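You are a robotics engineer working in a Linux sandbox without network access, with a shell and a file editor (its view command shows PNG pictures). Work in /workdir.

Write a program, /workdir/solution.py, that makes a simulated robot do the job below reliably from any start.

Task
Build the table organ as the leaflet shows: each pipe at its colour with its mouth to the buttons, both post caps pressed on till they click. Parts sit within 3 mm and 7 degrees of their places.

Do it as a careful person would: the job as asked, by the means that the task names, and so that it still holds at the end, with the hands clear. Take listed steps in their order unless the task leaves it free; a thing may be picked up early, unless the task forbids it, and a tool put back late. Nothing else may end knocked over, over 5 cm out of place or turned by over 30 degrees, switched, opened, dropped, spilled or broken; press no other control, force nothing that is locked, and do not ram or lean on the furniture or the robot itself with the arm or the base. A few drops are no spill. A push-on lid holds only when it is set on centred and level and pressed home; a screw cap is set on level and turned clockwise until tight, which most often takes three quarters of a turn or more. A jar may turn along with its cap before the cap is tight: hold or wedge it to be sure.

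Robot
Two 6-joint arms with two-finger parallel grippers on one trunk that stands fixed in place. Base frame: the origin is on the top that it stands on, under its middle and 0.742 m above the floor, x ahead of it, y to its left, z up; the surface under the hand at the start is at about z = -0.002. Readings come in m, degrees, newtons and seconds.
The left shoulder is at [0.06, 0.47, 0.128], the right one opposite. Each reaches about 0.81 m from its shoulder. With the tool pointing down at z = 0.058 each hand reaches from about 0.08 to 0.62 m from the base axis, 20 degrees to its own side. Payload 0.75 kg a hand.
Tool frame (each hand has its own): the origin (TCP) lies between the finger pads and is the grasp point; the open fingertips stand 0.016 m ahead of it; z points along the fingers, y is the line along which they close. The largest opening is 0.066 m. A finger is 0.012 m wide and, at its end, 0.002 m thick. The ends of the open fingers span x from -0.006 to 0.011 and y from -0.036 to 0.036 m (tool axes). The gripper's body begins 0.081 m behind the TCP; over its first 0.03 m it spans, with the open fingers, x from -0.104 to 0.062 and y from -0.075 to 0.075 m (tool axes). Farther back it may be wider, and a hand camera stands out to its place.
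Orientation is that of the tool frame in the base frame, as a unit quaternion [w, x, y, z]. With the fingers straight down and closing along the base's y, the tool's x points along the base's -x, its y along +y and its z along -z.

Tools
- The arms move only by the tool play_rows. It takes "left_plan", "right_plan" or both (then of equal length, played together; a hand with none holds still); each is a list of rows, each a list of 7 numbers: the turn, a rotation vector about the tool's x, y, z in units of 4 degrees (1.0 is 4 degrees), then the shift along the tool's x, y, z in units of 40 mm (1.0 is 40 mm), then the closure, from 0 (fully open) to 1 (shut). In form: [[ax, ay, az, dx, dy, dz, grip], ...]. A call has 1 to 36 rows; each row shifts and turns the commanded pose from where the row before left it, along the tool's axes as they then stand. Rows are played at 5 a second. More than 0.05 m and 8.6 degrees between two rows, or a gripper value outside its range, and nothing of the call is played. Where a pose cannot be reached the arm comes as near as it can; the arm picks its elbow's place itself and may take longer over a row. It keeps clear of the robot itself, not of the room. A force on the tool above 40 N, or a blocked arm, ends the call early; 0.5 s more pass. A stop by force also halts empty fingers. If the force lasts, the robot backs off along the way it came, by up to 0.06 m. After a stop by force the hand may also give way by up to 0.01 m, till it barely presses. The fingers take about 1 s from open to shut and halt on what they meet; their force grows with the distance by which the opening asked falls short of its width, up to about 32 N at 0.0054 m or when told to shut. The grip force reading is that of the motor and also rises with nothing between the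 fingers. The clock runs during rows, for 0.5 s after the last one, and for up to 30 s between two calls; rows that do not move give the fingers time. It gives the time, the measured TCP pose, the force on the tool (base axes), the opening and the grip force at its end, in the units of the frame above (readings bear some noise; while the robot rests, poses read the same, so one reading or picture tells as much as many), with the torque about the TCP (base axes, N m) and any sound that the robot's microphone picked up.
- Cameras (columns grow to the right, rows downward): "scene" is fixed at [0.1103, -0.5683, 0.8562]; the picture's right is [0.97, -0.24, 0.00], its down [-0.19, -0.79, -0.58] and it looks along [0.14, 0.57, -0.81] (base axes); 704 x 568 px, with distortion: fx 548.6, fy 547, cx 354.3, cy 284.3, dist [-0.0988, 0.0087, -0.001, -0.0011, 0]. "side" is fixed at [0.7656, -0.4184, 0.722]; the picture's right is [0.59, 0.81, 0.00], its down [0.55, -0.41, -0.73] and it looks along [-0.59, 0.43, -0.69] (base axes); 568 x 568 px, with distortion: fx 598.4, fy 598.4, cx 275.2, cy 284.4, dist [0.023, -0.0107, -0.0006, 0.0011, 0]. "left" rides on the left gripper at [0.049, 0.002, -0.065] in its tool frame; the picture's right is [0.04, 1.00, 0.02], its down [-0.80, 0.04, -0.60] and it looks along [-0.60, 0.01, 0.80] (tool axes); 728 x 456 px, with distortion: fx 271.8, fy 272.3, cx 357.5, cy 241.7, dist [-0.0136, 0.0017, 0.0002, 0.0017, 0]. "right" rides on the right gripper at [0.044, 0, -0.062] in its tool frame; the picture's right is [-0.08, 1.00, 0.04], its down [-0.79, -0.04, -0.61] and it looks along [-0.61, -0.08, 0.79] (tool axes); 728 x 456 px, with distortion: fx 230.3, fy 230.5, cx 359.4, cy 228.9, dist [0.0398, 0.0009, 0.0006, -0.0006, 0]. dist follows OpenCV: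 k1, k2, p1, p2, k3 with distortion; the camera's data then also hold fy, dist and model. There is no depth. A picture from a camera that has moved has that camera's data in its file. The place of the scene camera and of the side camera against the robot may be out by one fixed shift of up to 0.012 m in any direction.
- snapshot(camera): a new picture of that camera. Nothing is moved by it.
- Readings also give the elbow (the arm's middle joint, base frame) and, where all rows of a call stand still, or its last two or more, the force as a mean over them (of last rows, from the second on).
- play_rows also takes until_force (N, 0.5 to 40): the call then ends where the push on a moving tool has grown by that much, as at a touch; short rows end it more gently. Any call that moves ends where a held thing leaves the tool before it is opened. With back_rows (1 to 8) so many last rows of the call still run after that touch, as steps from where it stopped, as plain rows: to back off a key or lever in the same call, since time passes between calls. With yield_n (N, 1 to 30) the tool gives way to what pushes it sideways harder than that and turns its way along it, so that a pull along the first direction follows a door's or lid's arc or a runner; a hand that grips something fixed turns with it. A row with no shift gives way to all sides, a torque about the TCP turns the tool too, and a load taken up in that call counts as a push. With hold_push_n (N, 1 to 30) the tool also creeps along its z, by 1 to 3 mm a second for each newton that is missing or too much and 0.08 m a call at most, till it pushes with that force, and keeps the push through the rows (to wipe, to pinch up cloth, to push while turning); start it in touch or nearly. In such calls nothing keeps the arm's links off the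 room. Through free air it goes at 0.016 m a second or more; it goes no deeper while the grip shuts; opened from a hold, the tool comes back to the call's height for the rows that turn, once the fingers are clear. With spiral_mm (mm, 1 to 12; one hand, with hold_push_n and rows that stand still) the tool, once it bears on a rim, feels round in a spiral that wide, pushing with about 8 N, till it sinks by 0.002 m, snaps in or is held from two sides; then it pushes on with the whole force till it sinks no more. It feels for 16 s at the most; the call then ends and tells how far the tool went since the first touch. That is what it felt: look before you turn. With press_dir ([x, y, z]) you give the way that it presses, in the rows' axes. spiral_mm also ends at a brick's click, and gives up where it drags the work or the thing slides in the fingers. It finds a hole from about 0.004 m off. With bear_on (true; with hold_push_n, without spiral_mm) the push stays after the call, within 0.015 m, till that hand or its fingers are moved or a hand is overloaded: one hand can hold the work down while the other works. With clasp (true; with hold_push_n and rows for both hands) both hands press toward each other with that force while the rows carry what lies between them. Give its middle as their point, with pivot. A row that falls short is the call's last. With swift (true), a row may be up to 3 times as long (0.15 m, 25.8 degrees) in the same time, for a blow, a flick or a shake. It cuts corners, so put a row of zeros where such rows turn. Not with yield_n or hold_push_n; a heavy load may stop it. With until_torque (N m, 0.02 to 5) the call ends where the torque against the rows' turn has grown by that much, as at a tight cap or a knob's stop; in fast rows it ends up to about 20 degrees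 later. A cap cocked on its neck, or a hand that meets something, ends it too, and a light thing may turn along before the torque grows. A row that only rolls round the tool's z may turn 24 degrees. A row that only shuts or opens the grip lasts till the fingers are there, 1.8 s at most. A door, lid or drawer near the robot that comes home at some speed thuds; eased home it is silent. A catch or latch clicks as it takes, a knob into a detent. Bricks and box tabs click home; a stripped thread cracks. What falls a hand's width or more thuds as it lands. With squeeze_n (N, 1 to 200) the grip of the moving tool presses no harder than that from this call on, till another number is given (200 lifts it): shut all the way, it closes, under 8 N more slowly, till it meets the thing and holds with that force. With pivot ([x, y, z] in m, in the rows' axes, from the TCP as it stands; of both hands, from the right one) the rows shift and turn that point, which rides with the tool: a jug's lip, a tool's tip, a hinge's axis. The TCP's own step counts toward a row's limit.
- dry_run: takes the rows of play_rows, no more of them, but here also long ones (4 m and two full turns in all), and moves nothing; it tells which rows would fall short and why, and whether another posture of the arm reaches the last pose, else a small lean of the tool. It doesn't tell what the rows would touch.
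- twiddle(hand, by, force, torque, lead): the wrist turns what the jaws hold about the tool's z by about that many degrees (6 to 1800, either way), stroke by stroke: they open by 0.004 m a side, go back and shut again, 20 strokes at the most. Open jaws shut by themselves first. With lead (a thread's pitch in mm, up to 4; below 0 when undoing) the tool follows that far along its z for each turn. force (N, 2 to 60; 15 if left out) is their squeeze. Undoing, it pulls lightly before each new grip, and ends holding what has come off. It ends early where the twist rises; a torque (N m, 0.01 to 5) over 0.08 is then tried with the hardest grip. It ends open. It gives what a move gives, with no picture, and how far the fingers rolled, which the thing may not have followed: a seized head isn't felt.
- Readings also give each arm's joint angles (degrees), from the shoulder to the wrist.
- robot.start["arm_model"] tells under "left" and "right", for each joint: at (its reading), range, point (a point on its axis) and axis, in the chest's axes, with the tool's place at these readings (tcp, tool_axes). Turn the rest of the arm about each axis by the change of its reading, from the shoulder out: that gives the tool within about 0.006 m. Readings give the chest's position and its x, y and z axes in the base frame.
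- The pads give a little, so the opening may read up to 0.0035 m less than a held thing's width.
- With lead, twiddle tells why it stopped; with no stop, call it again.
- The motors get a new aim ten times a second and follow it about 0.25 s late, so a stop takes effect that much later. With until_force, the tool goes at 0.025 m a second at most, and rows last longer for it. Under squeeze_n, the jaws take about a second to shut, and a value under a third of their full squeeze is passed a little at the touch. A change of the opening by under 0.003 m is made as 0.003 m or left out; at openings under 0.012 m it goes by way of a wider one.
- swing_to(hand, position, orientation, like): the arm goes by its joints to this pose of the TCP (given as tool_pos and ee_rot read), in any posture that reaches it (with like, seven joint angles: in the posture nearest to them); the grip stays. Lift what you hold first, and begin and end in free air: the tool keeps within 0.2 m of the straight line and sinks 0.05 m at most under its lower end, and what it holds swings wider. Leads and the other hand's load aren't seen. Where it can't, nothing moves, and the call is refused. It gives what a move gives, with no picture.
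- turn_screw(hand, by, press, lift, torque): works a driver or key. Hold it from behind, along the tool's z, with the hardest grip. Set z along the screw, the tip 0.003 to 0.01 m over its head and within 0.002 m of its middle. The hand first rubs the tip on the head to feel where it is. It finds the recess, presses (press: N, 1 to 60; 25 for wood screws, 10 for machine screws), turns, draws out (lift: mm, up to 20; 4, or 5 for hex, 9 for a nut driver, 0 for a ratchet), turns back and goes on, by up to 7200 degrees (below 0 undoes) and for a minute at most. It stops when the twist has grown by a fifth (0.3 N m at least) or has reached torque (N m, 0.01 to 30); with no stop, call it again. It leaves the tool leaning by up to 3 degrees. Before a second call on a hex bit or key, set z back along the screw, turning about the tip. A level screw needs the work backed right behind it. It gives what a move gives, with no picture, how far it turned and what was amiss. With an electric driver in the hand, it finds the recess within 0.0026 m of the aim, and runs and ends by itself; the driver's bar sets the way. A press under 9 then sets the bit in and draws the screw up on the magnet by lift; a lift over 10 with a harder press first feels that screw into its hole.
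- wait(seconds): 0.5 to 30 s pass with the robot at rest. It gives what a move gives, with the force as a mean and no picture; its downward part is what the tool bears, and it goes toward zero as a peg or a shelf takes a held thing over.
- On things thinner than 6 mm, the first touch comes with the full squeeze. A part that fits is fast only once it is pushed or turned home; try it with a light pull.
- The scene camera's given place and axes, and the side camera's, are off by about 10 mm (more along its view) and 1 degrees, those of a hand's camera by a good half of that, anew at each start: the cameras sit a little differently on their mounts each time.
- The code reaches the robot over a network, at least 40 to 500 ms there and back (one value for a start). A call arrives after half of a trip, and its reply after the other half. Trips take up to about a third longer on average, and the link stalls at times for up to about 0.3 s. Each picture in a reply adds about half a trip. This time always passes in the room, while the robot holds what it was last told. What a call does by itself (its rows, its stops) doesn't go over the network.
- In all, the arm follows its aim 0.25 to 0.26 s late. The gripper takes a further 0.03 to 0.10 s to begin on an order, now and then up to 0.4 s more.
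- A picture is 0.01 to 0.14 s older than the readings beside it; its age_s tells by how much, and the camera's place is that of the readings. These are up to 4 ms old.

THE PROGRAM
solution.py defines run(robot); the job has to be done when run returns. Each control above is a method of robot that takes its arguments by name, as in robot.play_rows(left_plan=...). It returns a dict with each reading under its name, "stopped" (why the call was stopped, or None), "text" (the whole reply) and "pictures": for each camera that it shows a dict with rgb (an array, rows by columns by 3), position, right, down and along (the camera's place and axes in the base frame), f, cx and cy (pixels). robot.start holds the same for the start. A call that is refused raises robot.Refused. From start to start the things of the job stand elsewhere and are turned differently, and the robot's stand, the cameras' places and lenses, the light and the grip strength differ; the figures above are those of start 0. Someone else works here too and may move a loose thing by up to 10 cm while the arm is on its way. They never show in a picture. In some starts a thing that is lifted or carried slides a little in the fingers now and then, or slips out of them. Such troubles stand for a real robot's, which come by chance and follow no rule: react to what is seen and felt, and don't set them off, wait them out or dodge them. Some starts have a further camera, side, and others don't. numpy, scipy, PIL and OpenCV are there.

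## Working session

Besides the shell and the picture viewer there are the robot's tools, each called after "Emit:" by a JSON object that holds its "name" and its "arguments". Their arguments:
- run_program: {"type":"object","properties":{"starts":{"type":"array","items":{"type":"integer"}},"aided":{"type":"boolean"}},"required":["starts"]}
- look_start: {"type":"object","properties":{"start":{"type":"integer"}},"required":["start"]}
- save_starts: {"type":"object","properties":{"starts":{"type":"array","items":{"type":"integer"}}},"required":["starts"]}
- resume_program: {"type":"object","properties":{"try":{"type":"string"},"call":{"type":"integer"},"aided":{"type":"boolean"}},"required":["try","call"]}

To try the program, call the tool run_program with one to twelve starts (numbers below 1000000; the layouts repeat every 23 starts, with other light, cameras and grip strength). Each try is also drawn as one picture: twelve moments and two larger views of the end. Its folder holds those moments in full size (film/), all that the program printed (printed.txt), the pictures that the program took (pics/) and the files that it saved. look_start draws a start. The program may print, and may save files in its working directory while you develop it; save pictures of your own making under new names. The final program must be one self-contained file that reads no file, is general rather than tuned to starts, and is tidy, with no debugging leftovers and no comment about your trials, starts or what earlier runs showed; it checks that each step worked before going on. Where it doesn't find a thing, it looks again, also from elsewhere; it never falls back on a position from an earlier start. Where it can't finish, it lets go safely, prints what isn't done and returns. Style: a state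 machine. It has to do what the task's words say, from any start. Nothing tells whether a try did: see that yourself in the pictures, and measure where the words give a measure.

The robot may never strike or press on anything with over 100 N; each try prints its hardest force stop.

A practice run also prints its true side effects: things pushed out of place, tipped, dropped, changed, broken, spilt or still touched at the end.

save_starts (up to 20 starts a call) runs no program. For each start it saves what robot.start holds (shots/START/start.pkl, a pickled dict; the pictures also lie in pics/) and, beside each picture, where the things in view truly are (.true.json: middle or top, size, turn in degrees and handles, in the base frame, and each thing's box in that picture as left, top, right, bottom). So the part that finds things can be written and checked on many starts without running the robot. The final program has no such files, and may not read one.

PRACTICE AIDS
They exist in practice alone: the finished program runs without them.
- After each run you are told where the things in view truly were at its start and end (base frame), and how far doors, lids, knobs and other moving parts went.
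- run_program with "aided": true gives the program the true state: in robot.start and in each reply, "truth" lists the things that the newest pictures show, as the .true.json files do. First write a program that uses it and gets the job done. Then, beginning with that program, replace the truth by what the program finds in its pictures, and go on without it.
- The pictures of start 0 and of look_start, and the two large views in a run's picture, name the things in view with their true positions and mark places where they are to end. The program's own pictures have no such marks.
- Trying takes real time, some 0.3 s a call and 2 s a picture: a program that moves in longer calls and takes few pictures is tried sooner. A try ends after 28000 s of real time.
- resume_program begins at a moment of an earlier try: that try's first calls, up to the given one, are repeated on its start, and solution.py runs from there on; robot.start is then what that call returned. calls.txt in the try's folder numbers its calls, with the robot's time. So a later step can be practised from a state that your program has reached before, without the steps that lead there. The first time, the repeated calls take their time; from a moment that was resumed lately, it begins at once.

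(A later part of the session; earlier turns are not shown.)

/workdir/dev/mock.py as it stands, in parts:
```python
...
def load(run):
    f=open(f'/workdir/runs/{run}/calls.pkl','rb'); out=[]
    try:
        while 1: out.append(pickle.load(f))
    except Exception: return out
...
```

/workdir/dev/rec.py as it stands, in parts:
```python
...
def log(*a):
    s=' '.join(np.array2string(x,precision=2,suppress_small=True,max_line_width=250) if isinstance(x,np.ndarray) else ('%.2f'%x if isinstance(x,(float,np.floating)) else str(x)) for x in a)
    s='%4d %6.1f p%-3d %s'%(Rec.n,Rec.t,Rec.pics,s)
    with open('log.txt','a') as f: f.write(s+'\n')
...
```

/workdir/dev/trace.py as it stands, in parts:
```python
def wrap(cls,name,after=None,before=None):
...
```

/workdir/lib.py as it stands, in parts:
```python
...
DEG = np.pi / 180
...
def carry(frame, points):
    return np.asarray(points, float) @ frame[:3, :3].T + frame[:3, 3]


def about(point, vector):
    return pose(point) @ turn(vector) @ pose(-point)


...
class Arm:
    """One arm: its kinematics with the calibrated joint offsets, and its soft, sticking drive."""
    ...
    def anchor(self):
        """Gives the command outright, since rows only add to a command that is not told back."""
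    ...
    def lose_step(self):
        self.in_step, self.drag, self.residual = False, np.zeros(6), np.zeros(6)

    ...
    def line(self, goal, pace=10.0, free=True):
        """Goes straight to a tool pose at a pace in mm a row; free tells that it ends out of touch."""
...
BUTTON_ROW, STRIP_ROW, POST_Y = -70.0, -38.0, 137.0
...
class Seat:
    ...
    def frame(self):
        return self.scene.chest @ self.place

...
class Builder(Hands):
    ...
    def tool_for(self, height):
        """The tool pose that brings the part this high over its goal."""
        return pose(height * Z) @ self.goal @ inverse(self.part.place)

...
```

Emit:
{"name": "run_program", "arguments": {"starts": [63,46,37,12,42], "aided": true}}

```text
start 63: the program ran to its end; ended at 356 s after 163 calls; force stops 0; side effects: none; picture: runs/027_start63/film.png
truly, at the start (base frame, m): pipe rack middle [0.227, -0.028, 0.014], turned 99.0 degrees; red tipped pipe middle [0.473, -0.311, 0.096], turned 99.0 degrees; organ button middle [0.347, 0.171, 0.021], turned -71.0 degrees; orange tipped pipe middle [0.481, -0.365, 0.086], turned 99.0 degrees; organ button middle [0.311, 0.249, 0.021], turned -31.0 degrees; yellow tipped pipe middle [0.392, 0.209, 0.079], turned -75.0 degrees; organ button middle [0.229, 0.28, 0.021], turned -89.0 degrees; green tipped pipe middle [0.366, 0.371, 0.075], turned -75.0 degrees; organ button middle [0.302, 0.354, 0.021], turned 24.0 degrees; teal tipped pipe middle [0.456, -0.203, 0.068], turned 105.0 degrees; organ button middle [0.43, -0.173, 0.021], turned -134.0 degrees; blue tipped pipe middle [0.464, -0.257, 0.063], turned -177.0 degrees; organ button middle [0.4, -0.24, 0.021], turned 175.0 degrees; purple tipped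 pipe middle [0.383, 0.263, 0.057], turned 15.0 degrees; organ button middle [0.405, -0.33, 0.021], turned -48.0 degrees; white tipped pipe middle [0.375, 0.317, 0.055], turned 99.0 degrees
truly, at the end (base frame, m): pipe rack middle [0.39, -0.001, 0.105], turned 99.0 degrees; red tipped pipe middle [0.473, -0.311, 0.096], turned 99.0 degrees; organ button middle [0.347, 0.171, 0.021], turned -71.0 degrees; orange tipped pipe middle [0.481, -0.365, 0.086], turned 99.0 degrees; organ button middle [0.311, 0.249, 0.021], turned -31.0 degrees; yellow tipped pipe middle [0.392, 0.209, 0.079], turned -75.0 degrees; organ button middle [0.229, 0.28, 0.021], turned -89.0 degrees; green tipped pipe middle [0.366, 0.371, 0.075], turned -75.0 degrees; organ button middle [0.302, 0.354, 0.021], turned 24.0 degrees; teal tipped pipe middle [0.456, -0.203, 0.068], turned 105.0 degrees; organ button middle [0.43, -0.174, 0.021], turned -134.0 degrees; blue tipped pipe middle [0.464, -0.257, 0.063], turned -177.0 degrees; organ button middle [0.4, -0.24, 0.021], turned 175.0 degrees; purple tipped pipe middle [0.383, 0.263, 0.057], turned 15.0 degrees; organ button middle [0.405, -0.33, 0.021], turned -48.0 degrees; white tipped pipe middle [0.375, 0.317, 0.055], turned 99.0 degrees
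Not done: left cap, right cap, green pipe, yellow pipe, orange pipe, red pipe, teal pipe, blue pipe, purple pipe, white pipe, button 4, button 3, button 2, button 1, button 5, button 6, button 7, button 8

start 46: the program ran to its end; ended at 305 s after 165 calls; force stops 0; side effects: none; picture: runs/027_start46/film.png
truly, at the start (base frame, m): pipe rack middle [0.191, -0.02, 0.017], turned 97.0 degrees; red tipped pipe middle [0.405, -0.258, 0.093], turned 1.0 degrees; organ button middle [0.257, 0.171, 0.023], turned 63.0 degrees; orange tipped pipe middle [0.353, 0.232, 0.085], turned -168.0 degrees; organ button middle [0.293, 0.224, 0.023], turned 120.0 degrees; yellow tipped pipe middle [0.41, -0.309, 0.078], turned -168.0 degrees; organ button middle [0.267, 0.297, 0.023], turned 39.0 degrees; green tipped pipe middle [0.359, 0.181, 0.074], turned 96.0 degrees; organ button middle [0.216, 0.301, 0.023], turned 67.0 degrees; teal tipped pipe middle [0.415, -0.359, 0.068], turned 96.0 degrees; organ button middle [0.323, -0.183, 0.023], turned 158.0 degrees; blue tipped pipe middle [0.343, 0.334, 0.063], turned 96.0 degrees; organ button middle [0.28, -0.235, 0.023], turned -154.0 degrees; purple tipped pipe middle [0.348, 0.283, 0.058], turned 0.0 degrees; organ button middle [0.283, -0.329, 0.023], turned -65.0 degrees; white tipped pipe middle [0.393, -0.178, 0.055], turned 92.0 degrees
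truly, at the end (base frame, m): pipe rack middle [0.348, -0.016, 0.103], turned 96.0 degrees; red tipped pipe middle [0.405, -0.258, 0.093], turned 1.0 degrees; organ button middle [0.257, 0.171, 0.023], turned 63.0 degrees; orange tipped pipe middle [0.353, 0.232, 0.085], turned -168.0 degrees; organ button middle [0.293, 0.224, 0.023], turned 120.0 degrees; yellow tipped pipe middle [0.41, -0.309, 0.078], turned -168.0 degrees; organ button middle [0.267, 0.297, 0.023], turned 39.0 degrees; green tipped pipe middle [0.359, 0.181, 0.074], turned 96.0 degrees; organ button middle [0.216, 0.301, 0.023], turned 67.0 degrees; teal tipped pipe middle [0.415, -0.359, 0.068], turned 96.0 degrees; organ button middle [0.323, -0.183, 0.023], turned 158.0 degrees; blue tipped pipe middle [0.343, 0.334, 0.063], turned 96.0 degrees; organ button middle [0.28, -0.235, 0.023], turned -154.0 degrees; purple tipped pipe middle [0.348, 0.283, 0.058], turned 0.0 degrees; organ button middle [0.283, -0.329, 0.023], turned -65.0 degrees; white tipped pipe middle [0.393, -0.178, 0.055], turned 92.0 degrees
Not done: left cap, right cap, green pipe, yellow pipe, orange pipe, red pipe, teal pipe, blue pipe, purple pipe, white pipe, button 4, button 3, button 2, button 1, button 5, button 6, button 7, button 8

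start 37: the program ran to its end; ended at 332 s after 163 calls; force stops 0; side effects: none; picture: runs/027_start37/film.png
truly, at the start (base frame, m): pipe rack middle [0.246, 0.002, 0.019], turned 88.0 degrees; red tipped pipe middle [0.409, -0.263, 0.097], turned 85.0 degrees; organ button middle [0.376, 0.196, 0.025], turned -47.0 degrees; orange tipped pipe middle [0.4, -0.368, 0.088], turned 85.0 degrees; organ button middle [0.414, 0.221, 0.025], turned 159.0 degrees; yellow tipped pipe middle [0.464, 0.348, 0.081], turned -1.0 degrees; organ button middle [0.403, 0.274, 0.025], turned -167.0 degrees; green tipped pipe middle [0.405, -0.315, 0.077], turned 85.0 degrees; organ button middle [0.406, 0.369, 0.025], turned -46.0 degrees; teal tipped pipe middle [0.459, 0.295, 0.071], turned 85.0 degrees; organ button middle [0.382, -0.223, 0.025], turned 163.0 degrees; blue tipped pipe middle [0.45, 0.19, 0.065], turned 88.0 degrees; organ button middle [0.325, -0.27, 0.025], turned -174.0 degrees; purple tipped pipe middle [0.414, -0.21, 0.06], turned 178.0 degrees; organ button middle [0.38, -0.279, 0.025], turned 65.0 degrees; white tipped pipe middle [0.455, 0.243, 0.058], turned -89.0 degrees
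truly, at the end (base frame, m): pipe rack middle [0.4, -0.007, 0.107], turned 85.0 degrees; red tipped pipe middle [0.409, -0.263, 0.097], turned 85.0 degrees; organ button middle [0.376, 0.196, 0.025], turned -47.0 degrees; orange tipped pipe middle [0.4, -0.368, 0.088], turned 85.0 degrees; organ button middle [0.414, 0.221, 0.025], turned 159.0 degrees; yellow tipped pipe middle [0.464, 0.348, 0.081], turned -1.0 degrees; organ button middle [0.403, 0.274, 0.025], turned -167.0 degrees; green tipped pipe middle [0.405, -0.315, 0.077], turned 85.0 degrees; organ button middle [0.406, 0.369, 0.025], turned -46.0 degrees; teal tipped pipe middle [0.459, 0.295, 0.071], turned 85.0 degrees; organ button middle [0.382, -0.223, 0.025], turned 163.0 degrees; blue tipped pipe middle [0.45, 0.19, 0.065], turned 88.0 degrees; organ button middle [0.325, -0.27, 0.025], turned -174.0 degrees; purple tipped pipe middle [0.414, -0.21, 0.06], turned 178.0 degrees; organ button middle [0.38, -0.279, 0.025], turned 65.0 degrees; white tipped pipe middle [0.455, 0.243, 0.058], turned -89.0 degrees
Not done: left cap, right cap, green pipe, yellow pipe, orange pipe, red pipe, teal pipe, blue pipe, purple pipe, white pipe, button 4, button 3, button 2, button 1, button 5, button 6, button 7, button 8

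start 12: the program ran to its end; ended at 331 s after 165 calls; force stops 0; side effects: none; picture: runs/027_start12/film.png
truly, at the start (base frame, m): pipe rack middle [0.269, 0.016, 0.013], turned 89.0 degrees; red tipped pipe middle [0.459, -0.336, 0.091], turned 88.0 degrees; organ button middle [0.36, 0.22, 0.019], turned 37.0 degrees; orange tipped pipe middle [0.466, 0.376, 0.082], turned 89.0 degrees; organ button middle [0.36, 0.273, 0.019], turned -91.0 degrees; yellow tipped pipe middle [0.46, -0.284, 0.076], turned -96.0 degrees; organ button middle [0.318, 0.344, 0.019], turned -71.0 degrees; green tipped pipe middle [0.465, 0.324, 0.072], turned -96.0 degrees; organ button middle [0.388, 0.408, 0.019], turned 59.0 degrees; teal tipped pipe middle [0.461, -0.18, 0.065], turned 89.0 degrees; organ button middle [0.338, -0.144, 0.019], turned 12.0 degrees; blue tipped pipe middle [0.465, 0.272, 0.06], turned 89.0 degrees; organ button middle [0.356, -0.231, 0.019], turned -54.0 degrees; purple tipped pipe middle [0.464, 0.219, 0.055], turned 89.0 degrees; organ button middle [0.337, -0.284, 0.019], turned -26.0 degrees; white tipped pipe middle [0.46, -0.232, 0.052], turned 174.0 degrees
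truly, at the end (base frame, m): pipe rack middle [0.431, 0.02, 0.101], turned 90.0 degrees; red tipped pipe middle [0.459, -0.336, 0.091], turned 88.0 degrees; organ button middle [0.36, 0.22, 0.019], turned 37.0 degrees; orange tipped pipe middle [0.466, 0.376, 0.082], turned 89.0 degrees; organ button middle [0.36, 0.273, 0.019], turned -91.0 degrees; yellow tipped pipe middle [0.46, -0.284, 0.076], turned -96.0 degrees; organ button middle [0.318, 0.343, 0.019], turned -71.0 degrees; green tipped pipe middle [0.465, 0.324, 0.072], turned -96.0 degrees; organ button middle [0.388, 0.408, 0.019], turned 59.0 degrees; teal tipped pipe middle [0.461, -0.18, 0.065], turned 89.0 degrees; organ button middle [0.338, -0.144, 0.019], turned 12.0 degrees; blue tipped pipe middle [0.465, 0.272, 0.06], turned 89.0 degrees; organ button middle [0.356, -0.231, 0.019], turned -54.0 degrees; purple tipped pipe middle [0.464, 0.219, 0.055], turned 89.0 degrees; organ button middle [0.337, -0.284, 0.019], turned -26.0 degrees; white tipped pipe middle [0.46, -0.232, 0.052], turned 174.0 degrees
Not done: left cap, right cap, green pipe, yellow pipe, orange pipe, red pipe, teal pipe, blue pipe, purple pipe, white pipe, button 4, button 3, button 2, button 1, button 5, button 6, button 7, button 8

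start 42: the program ran to its end; ended at 355 s after 202 calls; force stops 0; side effects: none; picture: runs/027_start42/film.png
truly, at the start (base frame, m): pipe rack middle [0.275, 0.018, 0.01], turned 83.0 degrees; red tipped pipe middle [0.445, -0.216, 0.087], turned 84.0 degrees; organ button middle [0.44, 0.194, 0.016], turned -29.0 degrees; orange tipped pipe middle [0.435, -0.321, 0.079], turned -90.0 degrees; organ button middle [0.413, 0.235, 0.016], turned -150.0 degrees; yellow tipped pipe middle [0.43, -0.373, 0.072], turned -90.0 degrees; organ button middle [0.344, 0.283, 0.016], turned 96.0 degrees; green tipped pipe middle [0.49, 0.233, 0.068], turned -9.0 degrees; organ button middle [0.407, 0.424, 0.008], turned -144.0 degrees; teal tipped pipe middle [0.501, 0.337, 0.061], turned 84.0 degrees; organ button middle [0.341, -0.206, 0.016], turned 76.0 degrees; blue tipped pipe middle [0.44, -0.269, 0.056], turned 88.0 degrees; organ button middle [0.383, -0.265, 0.016], turned -122.0 degrees; purple tipped pipe middle [0.485, 0.181, 0.051], turned 84.0 degrees; organ button middle [0.364, -0.316, 0.016], turned -50.0 degrees; white tipped pipe middle [0.496, 0.285, 0.048], turned 84.0 degrees
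truly, at the end (base frame, m): pipe rack middle [0.434, -0.014, 0.097], turned 84.0 degrees; red tipped pipe middle [0.445, -0.216, 0.087], turned 84.0 degrees; organ button middle [0.44, 0.194, 0.016], turned -29.0 degrees; orange tipped pipe middle [0.435, -0.321, 0.079], turned -90.0 degrees; organ button middle [0.413, 0.235, 0.016], turned -150.0 degrees; yellow tipped pipe middle [0.43, -0.373, 0.072], turned -90.0 degrees; organ button middle [0.344, 0.283, 0.016], turned 96.0 degrees; green tipped pipe middle [0.49, 0.233, 0.068], turned -9.0 degrees; organ button middle [0.407, 0.424, 0.008], turned -144.0 degrees; teal tipped pipe middle [0.501, 0.337, 0.061], turned 84.0 degrees; organ button middle [0.341, -0.206, 0.016], turned 76.0 degrees; blue tipped pipe middle [0.44, -0.268, 0.056], turned 88.0 degrees; organ button middle [0.383, -0.264, 0.016], turned -122.0 degrees; purple tipped pipe middle [0.485, 0.181, 0.051], turned 84.0 degrees; organ button middle [0.364, -0.316, 0.016], turned -50.0 degrees; white tipped pipe middle [0.496, 0.285, 0.048], turned 84.0 degrees
Not done: left cap, right cap, green pipe, yellow pipe, orange pipe, red pipe, teal pipe, blue pipe, purple pipe, white pipe, button 4, button 3, button 2, button 1, button 5, button 6, button 7, button 8
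```

```bash
cd /workdir && for r in runs/027_*; do echo $r; awk '/STATE lower rack/{on=1} /STATE (review|finish)/{on=0} on&&/feel moved|measure [lr] |STATE|SETBACK/{gsub(/ +/," "); print}' $r/log.txt | sed -E 's/ d \[.*//' | cut -c1-110 | awk '{$2="";$3="";print}'; done; ./sb 027_start42; ./lg 027_start42 95 160 "TEXT|travel|  sight|  line" | grep -E "spot" | cut -c1-90 | head -40
```

```text
runs/027_start12
132   STATE lower rack cpu 35
135   measure r [ 2.12 -0.75 11.96 0.65 0.14 0.37]
140   feel moved [ 0.11 0.26 -17.89] False
142   measure r [ -0.03 -0.49 -18.83 0.17 -0.11 0.14]
142   STATE release rack cpu 36
144   STATE inspect rack cpu 36
146   measure l [ -0.29 -0.46 -18.99 -0.03 0.15 0.21]
146   measure r [ -0.14 -0.57 -18.74 0.12 -0.05 0.16]
runs/027_start37
130   STATE lower rack cpu 36
133   measure l [-0.11 -0.06 10.49 0.49 0.2 0.12]
138   feel moved [ -0.09 -0.03 -15.82] False
140   measure l [ -0.25 0.51 -18.74 -0.14 -0.04 0.01]
140   STATE release rack cpu 37
142   STATE inspect rack cpu 37
144   measure l [ -0.18 0.44 -18.83 0.32 -0.01 0.05]
144   measure r [ -0.18 0.5 -18.8 0.26 -0. 0.03]
runs/027_start42
169   STATE lower rack cpu 37
172   measure l [ 0.2 0.04 10.7 -0. -0.06 0.05]
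177   feel moved [ -0.56 0.02 -17.51] False
179   measure l [ -0.02 0.48 -18.75 -0. 0.01 -0.2 ]
179   STATE release rack cpu 38
181   STATE inspect rack cpu 38
183   measure l [ 0.05 0.46 -18.81 0.19 0.01 -0.17]
183   measure r [ 0.02 0.45 -18.81 0.17 0. -0.17]
runs/027_start46
132   STATE lower rack cpu 40
135   measure l [ 0.98 0.6 10.7 0.17 0.16 0.22]
140   feel moved [ -0.83 0.55 -15.6 ] False
142   measure l [ -0.13 0.25 -16.39 -0.49 0.89 0.16]
142   STATE release rack cpu 41
144   STATE inspect rack cpu 41
146   measure l [ 0.09 0.43 -18.45 0.2 0.14 0.01]
146   measure r [ -0.06 0.21 -18.43 0.12 0.09 0.16]
runs/027_start63
130   STATE lower rack cpu 35
133   measure r [ 0.5 -0.62 11.23 0.34 0.36 -0.1 ]
138   feel moved [ -0.77 0.79 -16.69] False
140   measure r [ 0.02 -0.41 -19.47 0.92 -0.04 -0.13]
140   STATE release rack cpu 36
142   STATE inspect rack cpu 36
144   measure l [ -0.02 -0.16 -19.27 -0.03 0.05 -0.06]
144   measure r [ 0.06 -0.49 -19.6 0.06 -0.01 -0.1 ]
== 027_start42 202 355.0 cpu 38.23 Not done: left cap, right cap, green pipe, yellow pipe, orange pipe, red pipe, teal pipe, blue pipe, purple pipe, white pipe, button 4, button 3, button 2, button 1, button 5, button 6, button 7, button 8
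116 p36 spot dark rack True [-170. 18. -37.] [-0.0 0. 1.] 
116 p36 spot red pipe True [33. -208. -47.] [0. -0. 1.] [0. 0. -0.4 -0.4]
116 p36 spot orange pipe True [33. -320. -47.] [0.0 0.0 1.] [0.8 0. 0. -0.2]
116 p36 spot yellow pipe True [33. -376. -46.] [0. 0.0 1.] [0.2 0. 0. -0.2]
116 p36 spot green pipe True [33. 265. -48.] [0.0 -0. 1.] [0.0 0. -0.3 -0.7]
116 p36 spot teal pipe True [34. 374. -47.] [0.0 0.0 1.] [0. 0. -0.5 -0.2]
116 p36 spot blue pipe True [33. -266. -49.] [0.0 -0.0 1.] [0. -0.1 -0.4 -0.3]
116 p36 spot purple pipe True [33. 209. -46.] [0.0 0.0 1.] [0. 0. -0.2 -0.4]
116 p36 spot white pipe True [34. 319. -47.] [0. -0. 1.] [0. 0. -0.7 -0.2]
116 p36 spot white button True [-41. -324. -45.] [0. 0.0 1.] 
116 p36 spot white button True [-71. 458. -56.] [-0.0 -0.0 1.] 
116 p36 spot white button True [-26. -269. -45.] [-0.0 0.0 1.] 
116 p36 spot white button True [-47. 259. -45.] [-0.0 0. 1.] 
116 p36 spot white button True [-76. -207. -47.] [-0.0 -0.0 1.] 
116 p36 spot white button True [-17. 216. -46.] [0.0 0.0 1.] 
116 p36 spot white button True [-124. 301. -44.] [-0.0 0.0 1.] 
116 p36 spot white button True NO
116 p36 spot brass cap False [-219. -274. -37.] [0.4 -0.8 -0.0] 
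116 p36 spot brass cap False [-240. 293. -50.] [0.0 0.0 1.] 
154 p48 spot white button True [-110. -451. -49.] [0.0 0.0 1.] 
```

```bash
cd /workdir && cat build.py && cat dev/wrongway.py && diff -rq src tmp/src_025; awk 'length>120{print FILENAME": "FNR}' src/*.py
```

```text
#!/usr/bin/env python3
# usage: build.py [dev files...]  -> solution.py
import sys,glob
src=''.join(open(f).read().rstrip('\n')+'\n\n\n' for f in sorted(glob.glob('/workdir/src/*.py')))
open('/workdir/lib.py','w').write(src.rstrip('\n')+'\n')
for a in sys.argv[1:]:
    src+=(a if '=' in a else open(f'/workdir/dev/{a}.py').read())+'\n\n'
open('/workdir/solution.py','w').write(src.rstrip('\n')+'\n')
compile(src,'solution.py','exec'); print(src.count('\n'),'lines')
# practice only: makes the program believe in a wrong mouth for some pipes until the review
_main=main
def main(robot):
    global note_mouth
    honest=note_mouth; fool={'yellow':2,'blue':1}; done=set(); over=[]
    def note_mouth(scene,part,*a):
        if over or part.colour not in done: honest(scene,part,*a)
    pick=Builder.pick
    def pick2(s):
        p=s.part
        if p.kind=='pipe' and p.colour in fool and p.colour not in done:
            s.seek_mouth(p,0.35); done.add(p.colour); p.votes[:]=0; p.votes[fool[p.colour]]=3; p.heed_votes(); log('FOOLED',p.name)
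        return pick(s)
    pick2.__name__='pick'; Builder.pick=pick2
    wrap(Builder,'review',before=over.append)
    _main(robot)
Files src/30_kit.py and tmp/src_025/30_kit.py differ
Files src/65_find.py and tmp/src_025/65_find.py differ
Files src/75_plan.py and tmp/src_025/75_plan.py differ
Files src/80_hands.py and tmp/src_025/80_hands.py differ
Files src/90_job.py and tmp/src_025/90_job.py differ
```

```bash
cd /workdir && cat > dev/cock.py <<'EOF'
# practice only: the rack's first feel ends on one pin, its second part way down both pins
_main=main
def main(robot):
    feel=Arm.feel; n=[0]; B=[]; wrap(Builder,'work',before=B.append)
    def feel2(arm):
        b=B[0]
        if arm.load.kind!='rack': return feel(arm)
        n[0]+=1
        if n[0]==1:
            pin=carry(b.seat.frame,b.scene.scale*POST_Y*Y)
            arm.line(b.tool_for(b.seat.entry+4),2)
            arm.line(about(pin,1.6*DEG*Z)@b.tool_for(b.seat.entry+2),2)
            arm.line(about(pin,1.6*DEG*Z)@b.tool_for(b.seat.entry-3),2,free=False); log('COCKED one pin')
            return feel(arm)
        if n[0]==2:
            arm.line(about(b.part.middle,1.2*DEG*b.seat.frame[:3,0])@b.tool_for(b.seat.entry-11),2,free=False); log('COCKED part way')
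            arm.lose_step(); arm.anchor(); return False
        return feel(arm)
    Arm.feel=feel2
    _main(robot)
EOF
python3 build.py rec trace cock "TMAX=1500; ORDER='r'"
```

```text
2592 lines
```

Emit:
{"name": "run_program", "arguments": {"starts": [69,70,71,72], "aided": true}}

```text
start 69: the program ran to its end; ended at 394 s after 220 calls; force stops 0; side effects: none; picture: runs/028_start69/film.png
truly, at the start (base frame, m): pipe rack middle [0.191, -0.02, 0.017], turned 97.0 degrees; red tipped pipe middle [0.405, -0.258, 0.093], turned 1.0 degrees; organ button middle [0.257, 0.171, 0.023], turned 63.0 degrees; orange tipped pipe middle [0.353, 0.232, 0.085], turned -168.0 degrees; organ button middle [0.293, 0.224, 0.023], turned 120.0 degrees; yellow tipped pipe middle [0.41, -0.309, 0.078], turned -168.0 degrees; organ button middle [0.267, 0.297, 0.023], turned 39.0 degrees; green tipped pipe middle [0.359, 0.181, 0.074], turned 96.0 degrees; organ button middle [0.216, 0.301, 0.023], turned 67.0 degrees; teal tipped pipe middle [0.415, -0.359, 0.068], turned 96.0 degrees; organ button middle [0.323, -0.183, 0.023], turned 158.0 degrees; blue tipped pipe middle [0.343, 0.334, 0.063], turned 96.0 degrees; organ button middle [0.28, -0.235, 0.023], turned -154.0 degrees; purple tipped pipe middle [0.348, 0.283, 0.058], turned 0.0 degrees; organ button middle [0.283, -0.329, 0.023], turned -65.0 degrees; white tipped pipe middle [0.393, -0.178, 0.055], turned 92.0 degrees
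truly, at the end (base frame, m): pipe rack middle [0.348, -0.017, 0.103], turned 96.0 degrees; red tipped pipe middle [0.405, -0.258, 0.093], turned 1.0 degrees; organ button middle [0.257, 0.171, 0.023], turned 63.0 degrees; orange tipped pipe middle [0.353, 0.232, 0.085], turned -168.0 degrees; organ button middle [0.293, 0.225, 0.023], turned 120.0 degrees; yellow tipped pipe middle [0.41, -0.308, 0.078], turned -168.0 degrees; organ button middle [0.267, 0.297, 0.023], turned 39.0 degrees; green tipped pipe middle [0.359, 0.181, 0.074], turned 96.0 degrees; organ button middle [0.216, 0.301, 0.023], turned 67.0 degrees; teal tipped pipe middle [0.415, -0.359, 0.068], turned 96.0 degrees; organ button middle [0.323, -0.183, 0.023], turned 158.0 degrees; blue tipped pipe middle [0.343, 0.334, 0.063], turned 96.0 degrees; organ button middle [0.28, -0.235, 0.023], turned -154.0 degrees; purple tipped pipe middle [0.348, 0.283, 0.058], turned 0.0 degrees; organ button middle [0.283, -0.329, 0.023], turned -65.0 degrees; white tipped pipe middle [0.393, -0.178, 0.055], turned 92.0 degrees
Not done: left cap, right cap, green pipe, yellow pipe, orange pipe, red pipe, teal pipe, blue pipe, purple pipe, white pipe, button 4, button 3, button 2, button 1, button 5, button 6, button 7, button 8

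start 70: the program ran to its end; ended at 372 s after 182 calls; force stops 0; side effects: none; picture: runs/028_start70/film.png
truly, at the start (base frame, m): pipe rack middle [0.236, -0.04, 0.018], turned 85.0 degrees; red tipped pipe middle [0.431, -0.404, 0.098], turned -82.0 degrees; organ button middle [0.35, 0.179, 0.024], turned -50.0 degrees; orange tipped pipe middle [0.407, 0.33, 0.089], turned 7.0 degrees; organ button middle [0.27, 0.237, 0.024], turned -169.0 degrees; yellow tipped pipe middle [0.429, -0.35, 0.082], turned 92.0 degrees; organ button middle [0.352, 0.289, 0.024], turned -105.0 degrees; green tipped pipe middle [0.426, -0.242, 0.078], turned -4.0 degrees; organ button middle [0.262, 0.378, 0.017], turned -139.0 degrees; teal tipped pipe middle [0.41, 0.222, 0.071], turned 92.0 degrees; organ button middle [0.364, -0.273, 0.024], turned -137.0 degrees; blue tipped pipe middle [0.412, 0.168, 0.066], turned -90.0 degrees; organ button middle [0.365, -0.317, 0.024], turned 141.0 degrees; purple tipped pipe middle [0.408, 0.276, 0.061], turned 92.0 degrees; organ button middle [0.345, -0.355, 0.024], turned -100.0 degrees; white tipped pipe middle [0.427, -0.296, 0.058], turned -92.0 degrees
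truly, at the end (base frame, m): pipe rack middle [0.387, -0.038, 0.108], turned 92.0 degrees; red tipped pipe middle [0.431, -0.404, 0.098], turned -82.0 degrees; organ button middle [0.35, 0.179, 0.024], turned -50.0 degrees; orange tipped pipe middle [0.407, 0.33, 0.089], turned 7.0 degrees; organ button middle [0.27, 0.237, 0.024], turned -169.0 degrees; yellow tipped pipe middle [0.429, -0.35, 0.082], turned 92.0 degrees; organ button middle [0.352, 0.289, 0.024], turned -105.0 degrees; green tipped pipe middle [0.426, -0.242, 0.078], turned -4.0 degrees; organ button middle [0.262, 0.378, 0.017], turned -139.0 degrees; teal tipped pipe middle [0.41, 0.222, 0.071], turned 92.0 degrees; organ button middle [0.364, -0.273, 0.024], turned -137.0 degrees; blue tipped pipe middle [0.412, 0.168, 0.066], turned -90.0 degrees; organ button middle [0.365, -0.317, 0.024], turned 141.0 degrees; purple tipped pipe middle [0.408, 0.276, 0.061], turned 92.0 degrees; organ button middle [0.345, -0.355, 0.024], turned -100.0 degrees; white tipped pipe middle [0.427, -0.296, 0.058], turned -92.0 degrees
Not done: left cap, right cap, green pipe, yellow pipe, orange pipe, red pipe, teal pipe, blue pipe, purple pipe, white pipe, button 4, button 3, button 2, button 1, button 5, button 6, button 7, button 8

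start 71: the program ran to its end; ended at 347 s after 182 calls; force stops 0; side effects: none; picture: runs/028_start71/film.png
truly, at the start (base frame, m): pipe rack middle [0.222, -0.031, 0.014], turned 103.0 degrees; red tipped pipe middle [0.468, -0.234, 0.093], turned 103.0 degrees; organ button middle [0.281, 0.218, 0.02], turned -175.0 degrees; orange tipped pipe middle [0.325, 0.364, 0.084], turned 17.0 degrees; organ button middle [0.247, 0.237, 0.02], turned -141.0 degrees; yellow tipped pipe middle [0.337, 0.312, 0.077], turned 10.0 degrees; organ button middle [0.235, 0.288, 0.02], turned -70.0 degrees; green tipped pipe middle [0.362, 0.21, 0.073], turned 109.0 degrees; organ button middle [0.222, 0.339, 0.02], turned -77.0 degrees; teal tipped pipe middle [0.455, -0.182, 0.067], turned -72.0 degrees; organ button middle [0.422, -0.176, 0.02], turned 15.0 degrees; blue tipped pipe middle [0.492, -0.336, 0.061], turned -172.0 degrees; organ button middle [0.405, -0.224, 0.02], turned -154.0 degrees; purple tipped pipe middle [0.48, -0.285, 0.056], turned 14.0 degrees; organ button middle [0.429, -0.277, 0.02], turned 155.0 degrees; white tipped pipe middle [0.35, 0.261, 0.053], turned -73.0 degrees
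truly, at the end (base frame, m): pipe rack middle [0.378, 0.007, 0.103], turned 103.0 degrees; red tipped pipe middle [0.468, -0.234, 0.093], turned 103.0 degrees; organ button middle [0.281, 0.217, 0.02], turned -175.0 degrees; orange tipped pipe middle [0.325, 0.364, 0.084], turned 17.0 degrees; organ button middle [0.247, 0.236, 0.02], turned -141.0 degrees; yellow tipped pipe middle [0.338, 0.312, 0.077], turned 10.0 degrees; organ button middle [0.235, 0.288, 0.02], turned -70.0 degrees; green tipped pipe middle [0.362, 0.21, 0.073], turned 109.0 degrees; organ button middle [0.223, 0.339, 0.02], turned -77.0 degrees; teal tipped pipe middle [0.455, -0.183, 0.067], turned -72.0 degrees; organ button middle [0.422, -0.176, 0.02], turned 15.0 degrees; blue tipped pipe middle [0.492, -0.337, 0.061], turned -172.0 degrees; organ button middle [0.405, -0.224, 0.02], turned -154.0 degrees; purple tipped pipe middle [0.48, -0.285, 0.056], turned 14.0 degrees; organ button middle [0.429, -0.278, 0.02], turned 155.0 degrees; white tipped pipe middle [0.35, 0.261, 0.053], turned -73.0 degrees
Not done: left cap, right cap, green pipe, yellow pipe, orange pipe, red pipe, teal pipe, blue pipe, purple pipe, white pipe, button 4, button 3, button 2, button 1, button 5, button 6, button 7, button 8

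start 72: the program ran to its end; ended at 412 s after 181 calls; force stops 0; side effects: none; picture: runs/028_start72/film.png
truly, at the start (base frame, m): pipe rack middle [0.256, -0.052, 0.01], turned 98.0 degrees; red tipped pipe middle [0.411, 0.294, 0.088], turned 0.0 degrees; organ button middle [0.317, 0.179, 0.016], turned -28.0 degrees; orange tipped pipe middle [0.406, 0.347, 0.08], turned 96.0 degrees; organ button middle [0.377, 0.2, 0.016], turned 41.0 degrees; yellow tipped pipe middle [0.416, 0.242, 0.073], turned 96.0 degrees; organ button middle [0.275, 0.241, 0.016], turned -133.0 degrees; green tipped pipe middle [0.473, -0.315, 0.069], turned -169.0 degrees; organ button middle [0.37, 0.363, 0.016], turned -87.0 degrees; teal tipped pipe middle [0.478, -0.367, 0.062], turned -169.0 degrees; organ button middle [0.38, -0.207, 0.016], turned 111.0 degrees; blue tipped pipe middle [0.468, -0.263, 0.057], turned -78.0 degrees; organ button middle [0.398, -0.286, 0.016], turned 85.0 degrees; purple tipped pipe middle [0.462, -0.21, 0.052], turned -87.0 degrees; organ button middle [0.368, -0.326, 0.016], turned 109.0 degrees; white tipped pipe middle [0.422, 0.19, 0.049], turned 3.0 degrees
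truly, at the end (base frame, m): pipe rack middle [0.409, -0.014, 0.098], turned 95.0 degrees; red tipped pipe middle [0.411, 0.294, 0.088], turned 0.0 degrees; organ button middle [0.317, 0.179, 0.016], turned -28.0 degrees; orange tipped pipe middle [0.406, 0.346, 0.08], turned 96.0 degrees; organ button middle [0.377, 0.2, 0.016], turned 41.0 degrees; yellow tipped pipe middle [0.416, 0.242, 0.073], turned 96.0 degrees; organ button middle [0.275, 0.241, 0.016], turned -133.0 degrees; green tipped pipe middle [0.473, -0.315, 0.069], turned -169.0 degrees; organ button middle [0.37, 0.363, 0.016], turned -87.0 degrees; teal tipped pipe middle [0.478, -0.367, 0.062], turned -169.0 degrees; organ button middle [0.38, -0.207, 0.016], turned 111.0 degrees; blue tipped pipe middle [0.468, -0.263, 0.057], turned -78.0 degrees; organ button middle [0.398, -0.286, 0.016], turned 85.0 degrees; purple tipped pipe middle [0.462, -0.21, 0.052], turned -87.0 degrees; organ button middle [0.368, -0.326, 0.016], turned 109.0 degrees; white tipped pipe middle [0.422, 0.189, 0.049], turned 3.0 degrees
Not done: left cap, right cap, green pipe, yellow pipe, orange pipe, red pipe, teal pipe, blue pipe, purple pipe, white pipe, button 4, button 3, button 2, button 1, button 5, button 6, button 7, button 8
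```

```bash
cd /workdir; for r in runs/028_*; do echo $r; awk '/STATE lower rack/{on=1} /STATE (inspect|review|finish)/{on=0} on&&/feel moved|measure [lr] |STATE|SETBACK|COCKED/{gsub(/ +/," "); print}' $r/log.txt | sed -E 's/ d \[.*//' | cut -c1-110 | awk '{$2="";$3="";print}'; done
```

```text
runs/028_start69
169   STATE lower rack cpu 34
172   measure l [ 0.42 -0.64 10.77 0.18 0.07 -0.27]
178   COCKED one pin
180   feel moved [ 1.03 0.19 -6.84] False
182   measure l [ 4.82 0.19 -8.58 -0.34 4.27 2.08]
185   measure l [-0.17 -0.15 9.65 0.1 0.33 -0.17]
189   COCKED part way
192   measure l [ 0.11 -0.25 -13.14 0.08 1.71 0.14]
195   feel moved [-0.16 -1.34 -3.93] False
197   measure l [ 0.2 -0.21 -18.24 0.16 -0.01 0.31]
197   STATE release rack cpu 37
runs/028_start70
131   STATE lower rack cpu 33
134   measure l [-1.2 -1.31 2.07 1.4 0.55 0.2 ]
140   COCKED one pin
142   feel moved [ 0.31 0.21 -8.06] False
144   measure l [ 4.33 0.26 -9.17 -0.13 4.13 1.58]
147   measure l [-0.48 0.12 9.66 -0.2 0.31 0.32]
151   COCKED part way
154   measure l [ -0.17 0.42 -10.06 0.09 -1.02 -0.02]
157   feel moved [ 0.21 -0.01 -6.98] False
159   measure l [ -0.11 -0.2 -19.16 -0.77 0.04 0.08]
159   STATE release rack cpu 35
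runs/028_start71
131   STATE lower rack cpu 32
134   measure r [ 0.48 0. 11.89 0.1 -0.02 -0.15]
140   COCKED one pin
142   feel moved [ 0.81 -0.23 -8.8 ] False
144   measure r [ 3.78 0.08 -9.14 0.16 3.94 1.7 ]
147   measure r [ 0.04 0.43 10.71 -0.04 -0.06 0.31]
151   COCKED part way
154   measure r [ 0.13 0.2 -9.05 -0.34 -0.63 0.11]
157   feel moved [-0.08 0.69 -7. ] False
159   measure r [ 0.5 -0.43 -17.94 0.17 -0.53 0. ]
159   STATE release rack cpu 35
runs/028_start72
130   STATE lower rack cpu 33
133   measure r [-0.47 0.31 8.15 0.72 0.11 -0.15]
139   COCKED one pin
141   feel moved [-8.57 -1.23 -8.96] False
143   measure r [-4.55 -0.07 -8.92 -0.74 4.13 -1.96]
146   measure r [ 0.09 0.06 9.65 0.08 0.04 -0.34]
150   COCKED part way
153   measure r [ 0.12 -0.4 -7.2 -0.56 -1.03 0.03]
156   feel moved [-1.12 -0.65 -7. ] False
158   measure r [ 0.28 -0.32 -18.82 0.73 0.01 0.01]
158   STATE release rack cpu 36
```

```bash
cd /workdir && ./lg 028_start70 120 140 "TEXT" | cut -c1-140 | head -34
```

```text
120 p37 confirm True [-0.6 0.1 0.2] [-0.0 -0.3 -0.0] [-154.8 2.4 -36.8]
121 p37 line r 17 err(tool) [0.8 0.2 0.1 -0.0 0.1 -0.2]
122 p37 line r 11 err(tool) [-1.5 -0.6 -0.5 0.2 -0.3 -0.1]
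123 p37 grip r 42.60
124 p37 line r 35 err(tool) [2.0 0.4 2.6 -0.4 0.3 -0.0]
124 p37 STATE plan rack cpu 32
125 p38 sight dark rack r 38 0.8 270 [-0.1 0.2 -0.2 -0.2 0.0 0.0]
125 p38 chain r(h5 p20 a90)
125 p38 STATE present rack cpu 32
127 p38 travel r 4 [48. 27. 66. 14. 72. -47.] err [0.0 -0.8 6.7]
128 p39 sight brown chest r 39 0.6 77 [-0.3 -0.5 -0.6 -0.2 0.1 0.0]
128 p39 sight dark rack r 39 0.8 270 [0.5 0.6 0.8 0.3 -0.0 0.0]
128 p39 measure own [-0.3 -0.9 29.8 -0.9 -0.2 -0.4] d [-0.1 -0.0 -0.0] doubt 0.85
130 p39 travel l 2 [-80. 15. 96. 62. 54. -92.] err [-0.0 -0.1 0.4]
131 p40 sight brown chest l 40 0.8 451 [0.0 0.0 0.1 0.0 0. -0.1]
131 p40 sight dark rack l 40 0.9 159 [-0.4 -0.6 -0.8 0.9 0.1 -0.1]
131 p40 measure l [-0.3 -0.7 30.7 -1.2 -0.1 -0.4] d [0.6 0.0 0.1] doubt 0.56
131 p40 STATE lower rack cpu 33
132 p40 line r 20 err(tool) [3.8 1.5 8.0 -1.0 0.5 0.2]
133 p41 sight brown chest r 41 0.8 65 [-0.4 -0.1 0.1 -0.2 0.1 -0.0]
133 p41 sight dark rack r 41 0.8 270 [0.5 -0.6 -0.1 -0.1 -0.1 0.1]
133 p41 measure own [-1.3 -1.5 2.1 1.2 0.4 0.1] d [0.0 -0.0 -0.0] doubt 0.62
134 p42 sight brown chest l 42 0.7 412 [0.0 -0.1 0.2 -0.0 0.0 -0.0]
134 p42 sight dark rack l 42 0.9 415 [-0.2 -0.1 0.1 -0.2 0.0 0.0]
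134 p42 measure l [-1.2 -1.3 2.0 1.4 0.5 0.2] d [-0.0 0.0 0.0] doubt 0.43
135 p42 line r 4 err(tool) [-1.7 -1.7 -1.6 0.3 -0.3 -0.1]
136 p42 line r 6 err(tool) [0.4 -0.2 0.5 0.1 -0.0 0.1]
137 p42 line r 5 err(tool) [-0.4 -0.0 -2.0 0.1 -0.0 0.0]
138 p42 line r 5 err(tool) [0.6 0.8 0.4 -0.2 0.2 0.]
139 p42 line r 5 err(tool) [-1.6 0.4 -1.3 0.3 -0.1 -0.1]
140 p42 line r 7 err(tool) [-1.0 -0.2 -1.5 -0.0 -0.2 -0.1]
140 p42 COCKED one pin
```

```bash
cd /workdir && cat runs/02[2-8]*/log.txt | awk '/STATE lower/{w=1} w&&/measure own/{gsub(/[][]/," "); print int($8+0.5); w=0}' | sort -n | uniq -c | tr '\n' ';' | sed 's/  */ /g'; python3 build.py rec trace "TMAX=4500"; cp -r src tmp/src_029
```

```text
 2 -50; 2 -49; 1 -48; 1 -43; 1 -42; 1 -8; 1 -7; 2 0; 2 1; 1 2; 1 3; 2 4; 1 5; 3 6; 7 7; 28 8; 46 9; 124 10; 177 11; 103 12; 46 13; 16 14; 11 15; 3 16; 1 17; 1 45; 3 47; 1 49;2570 lines
```

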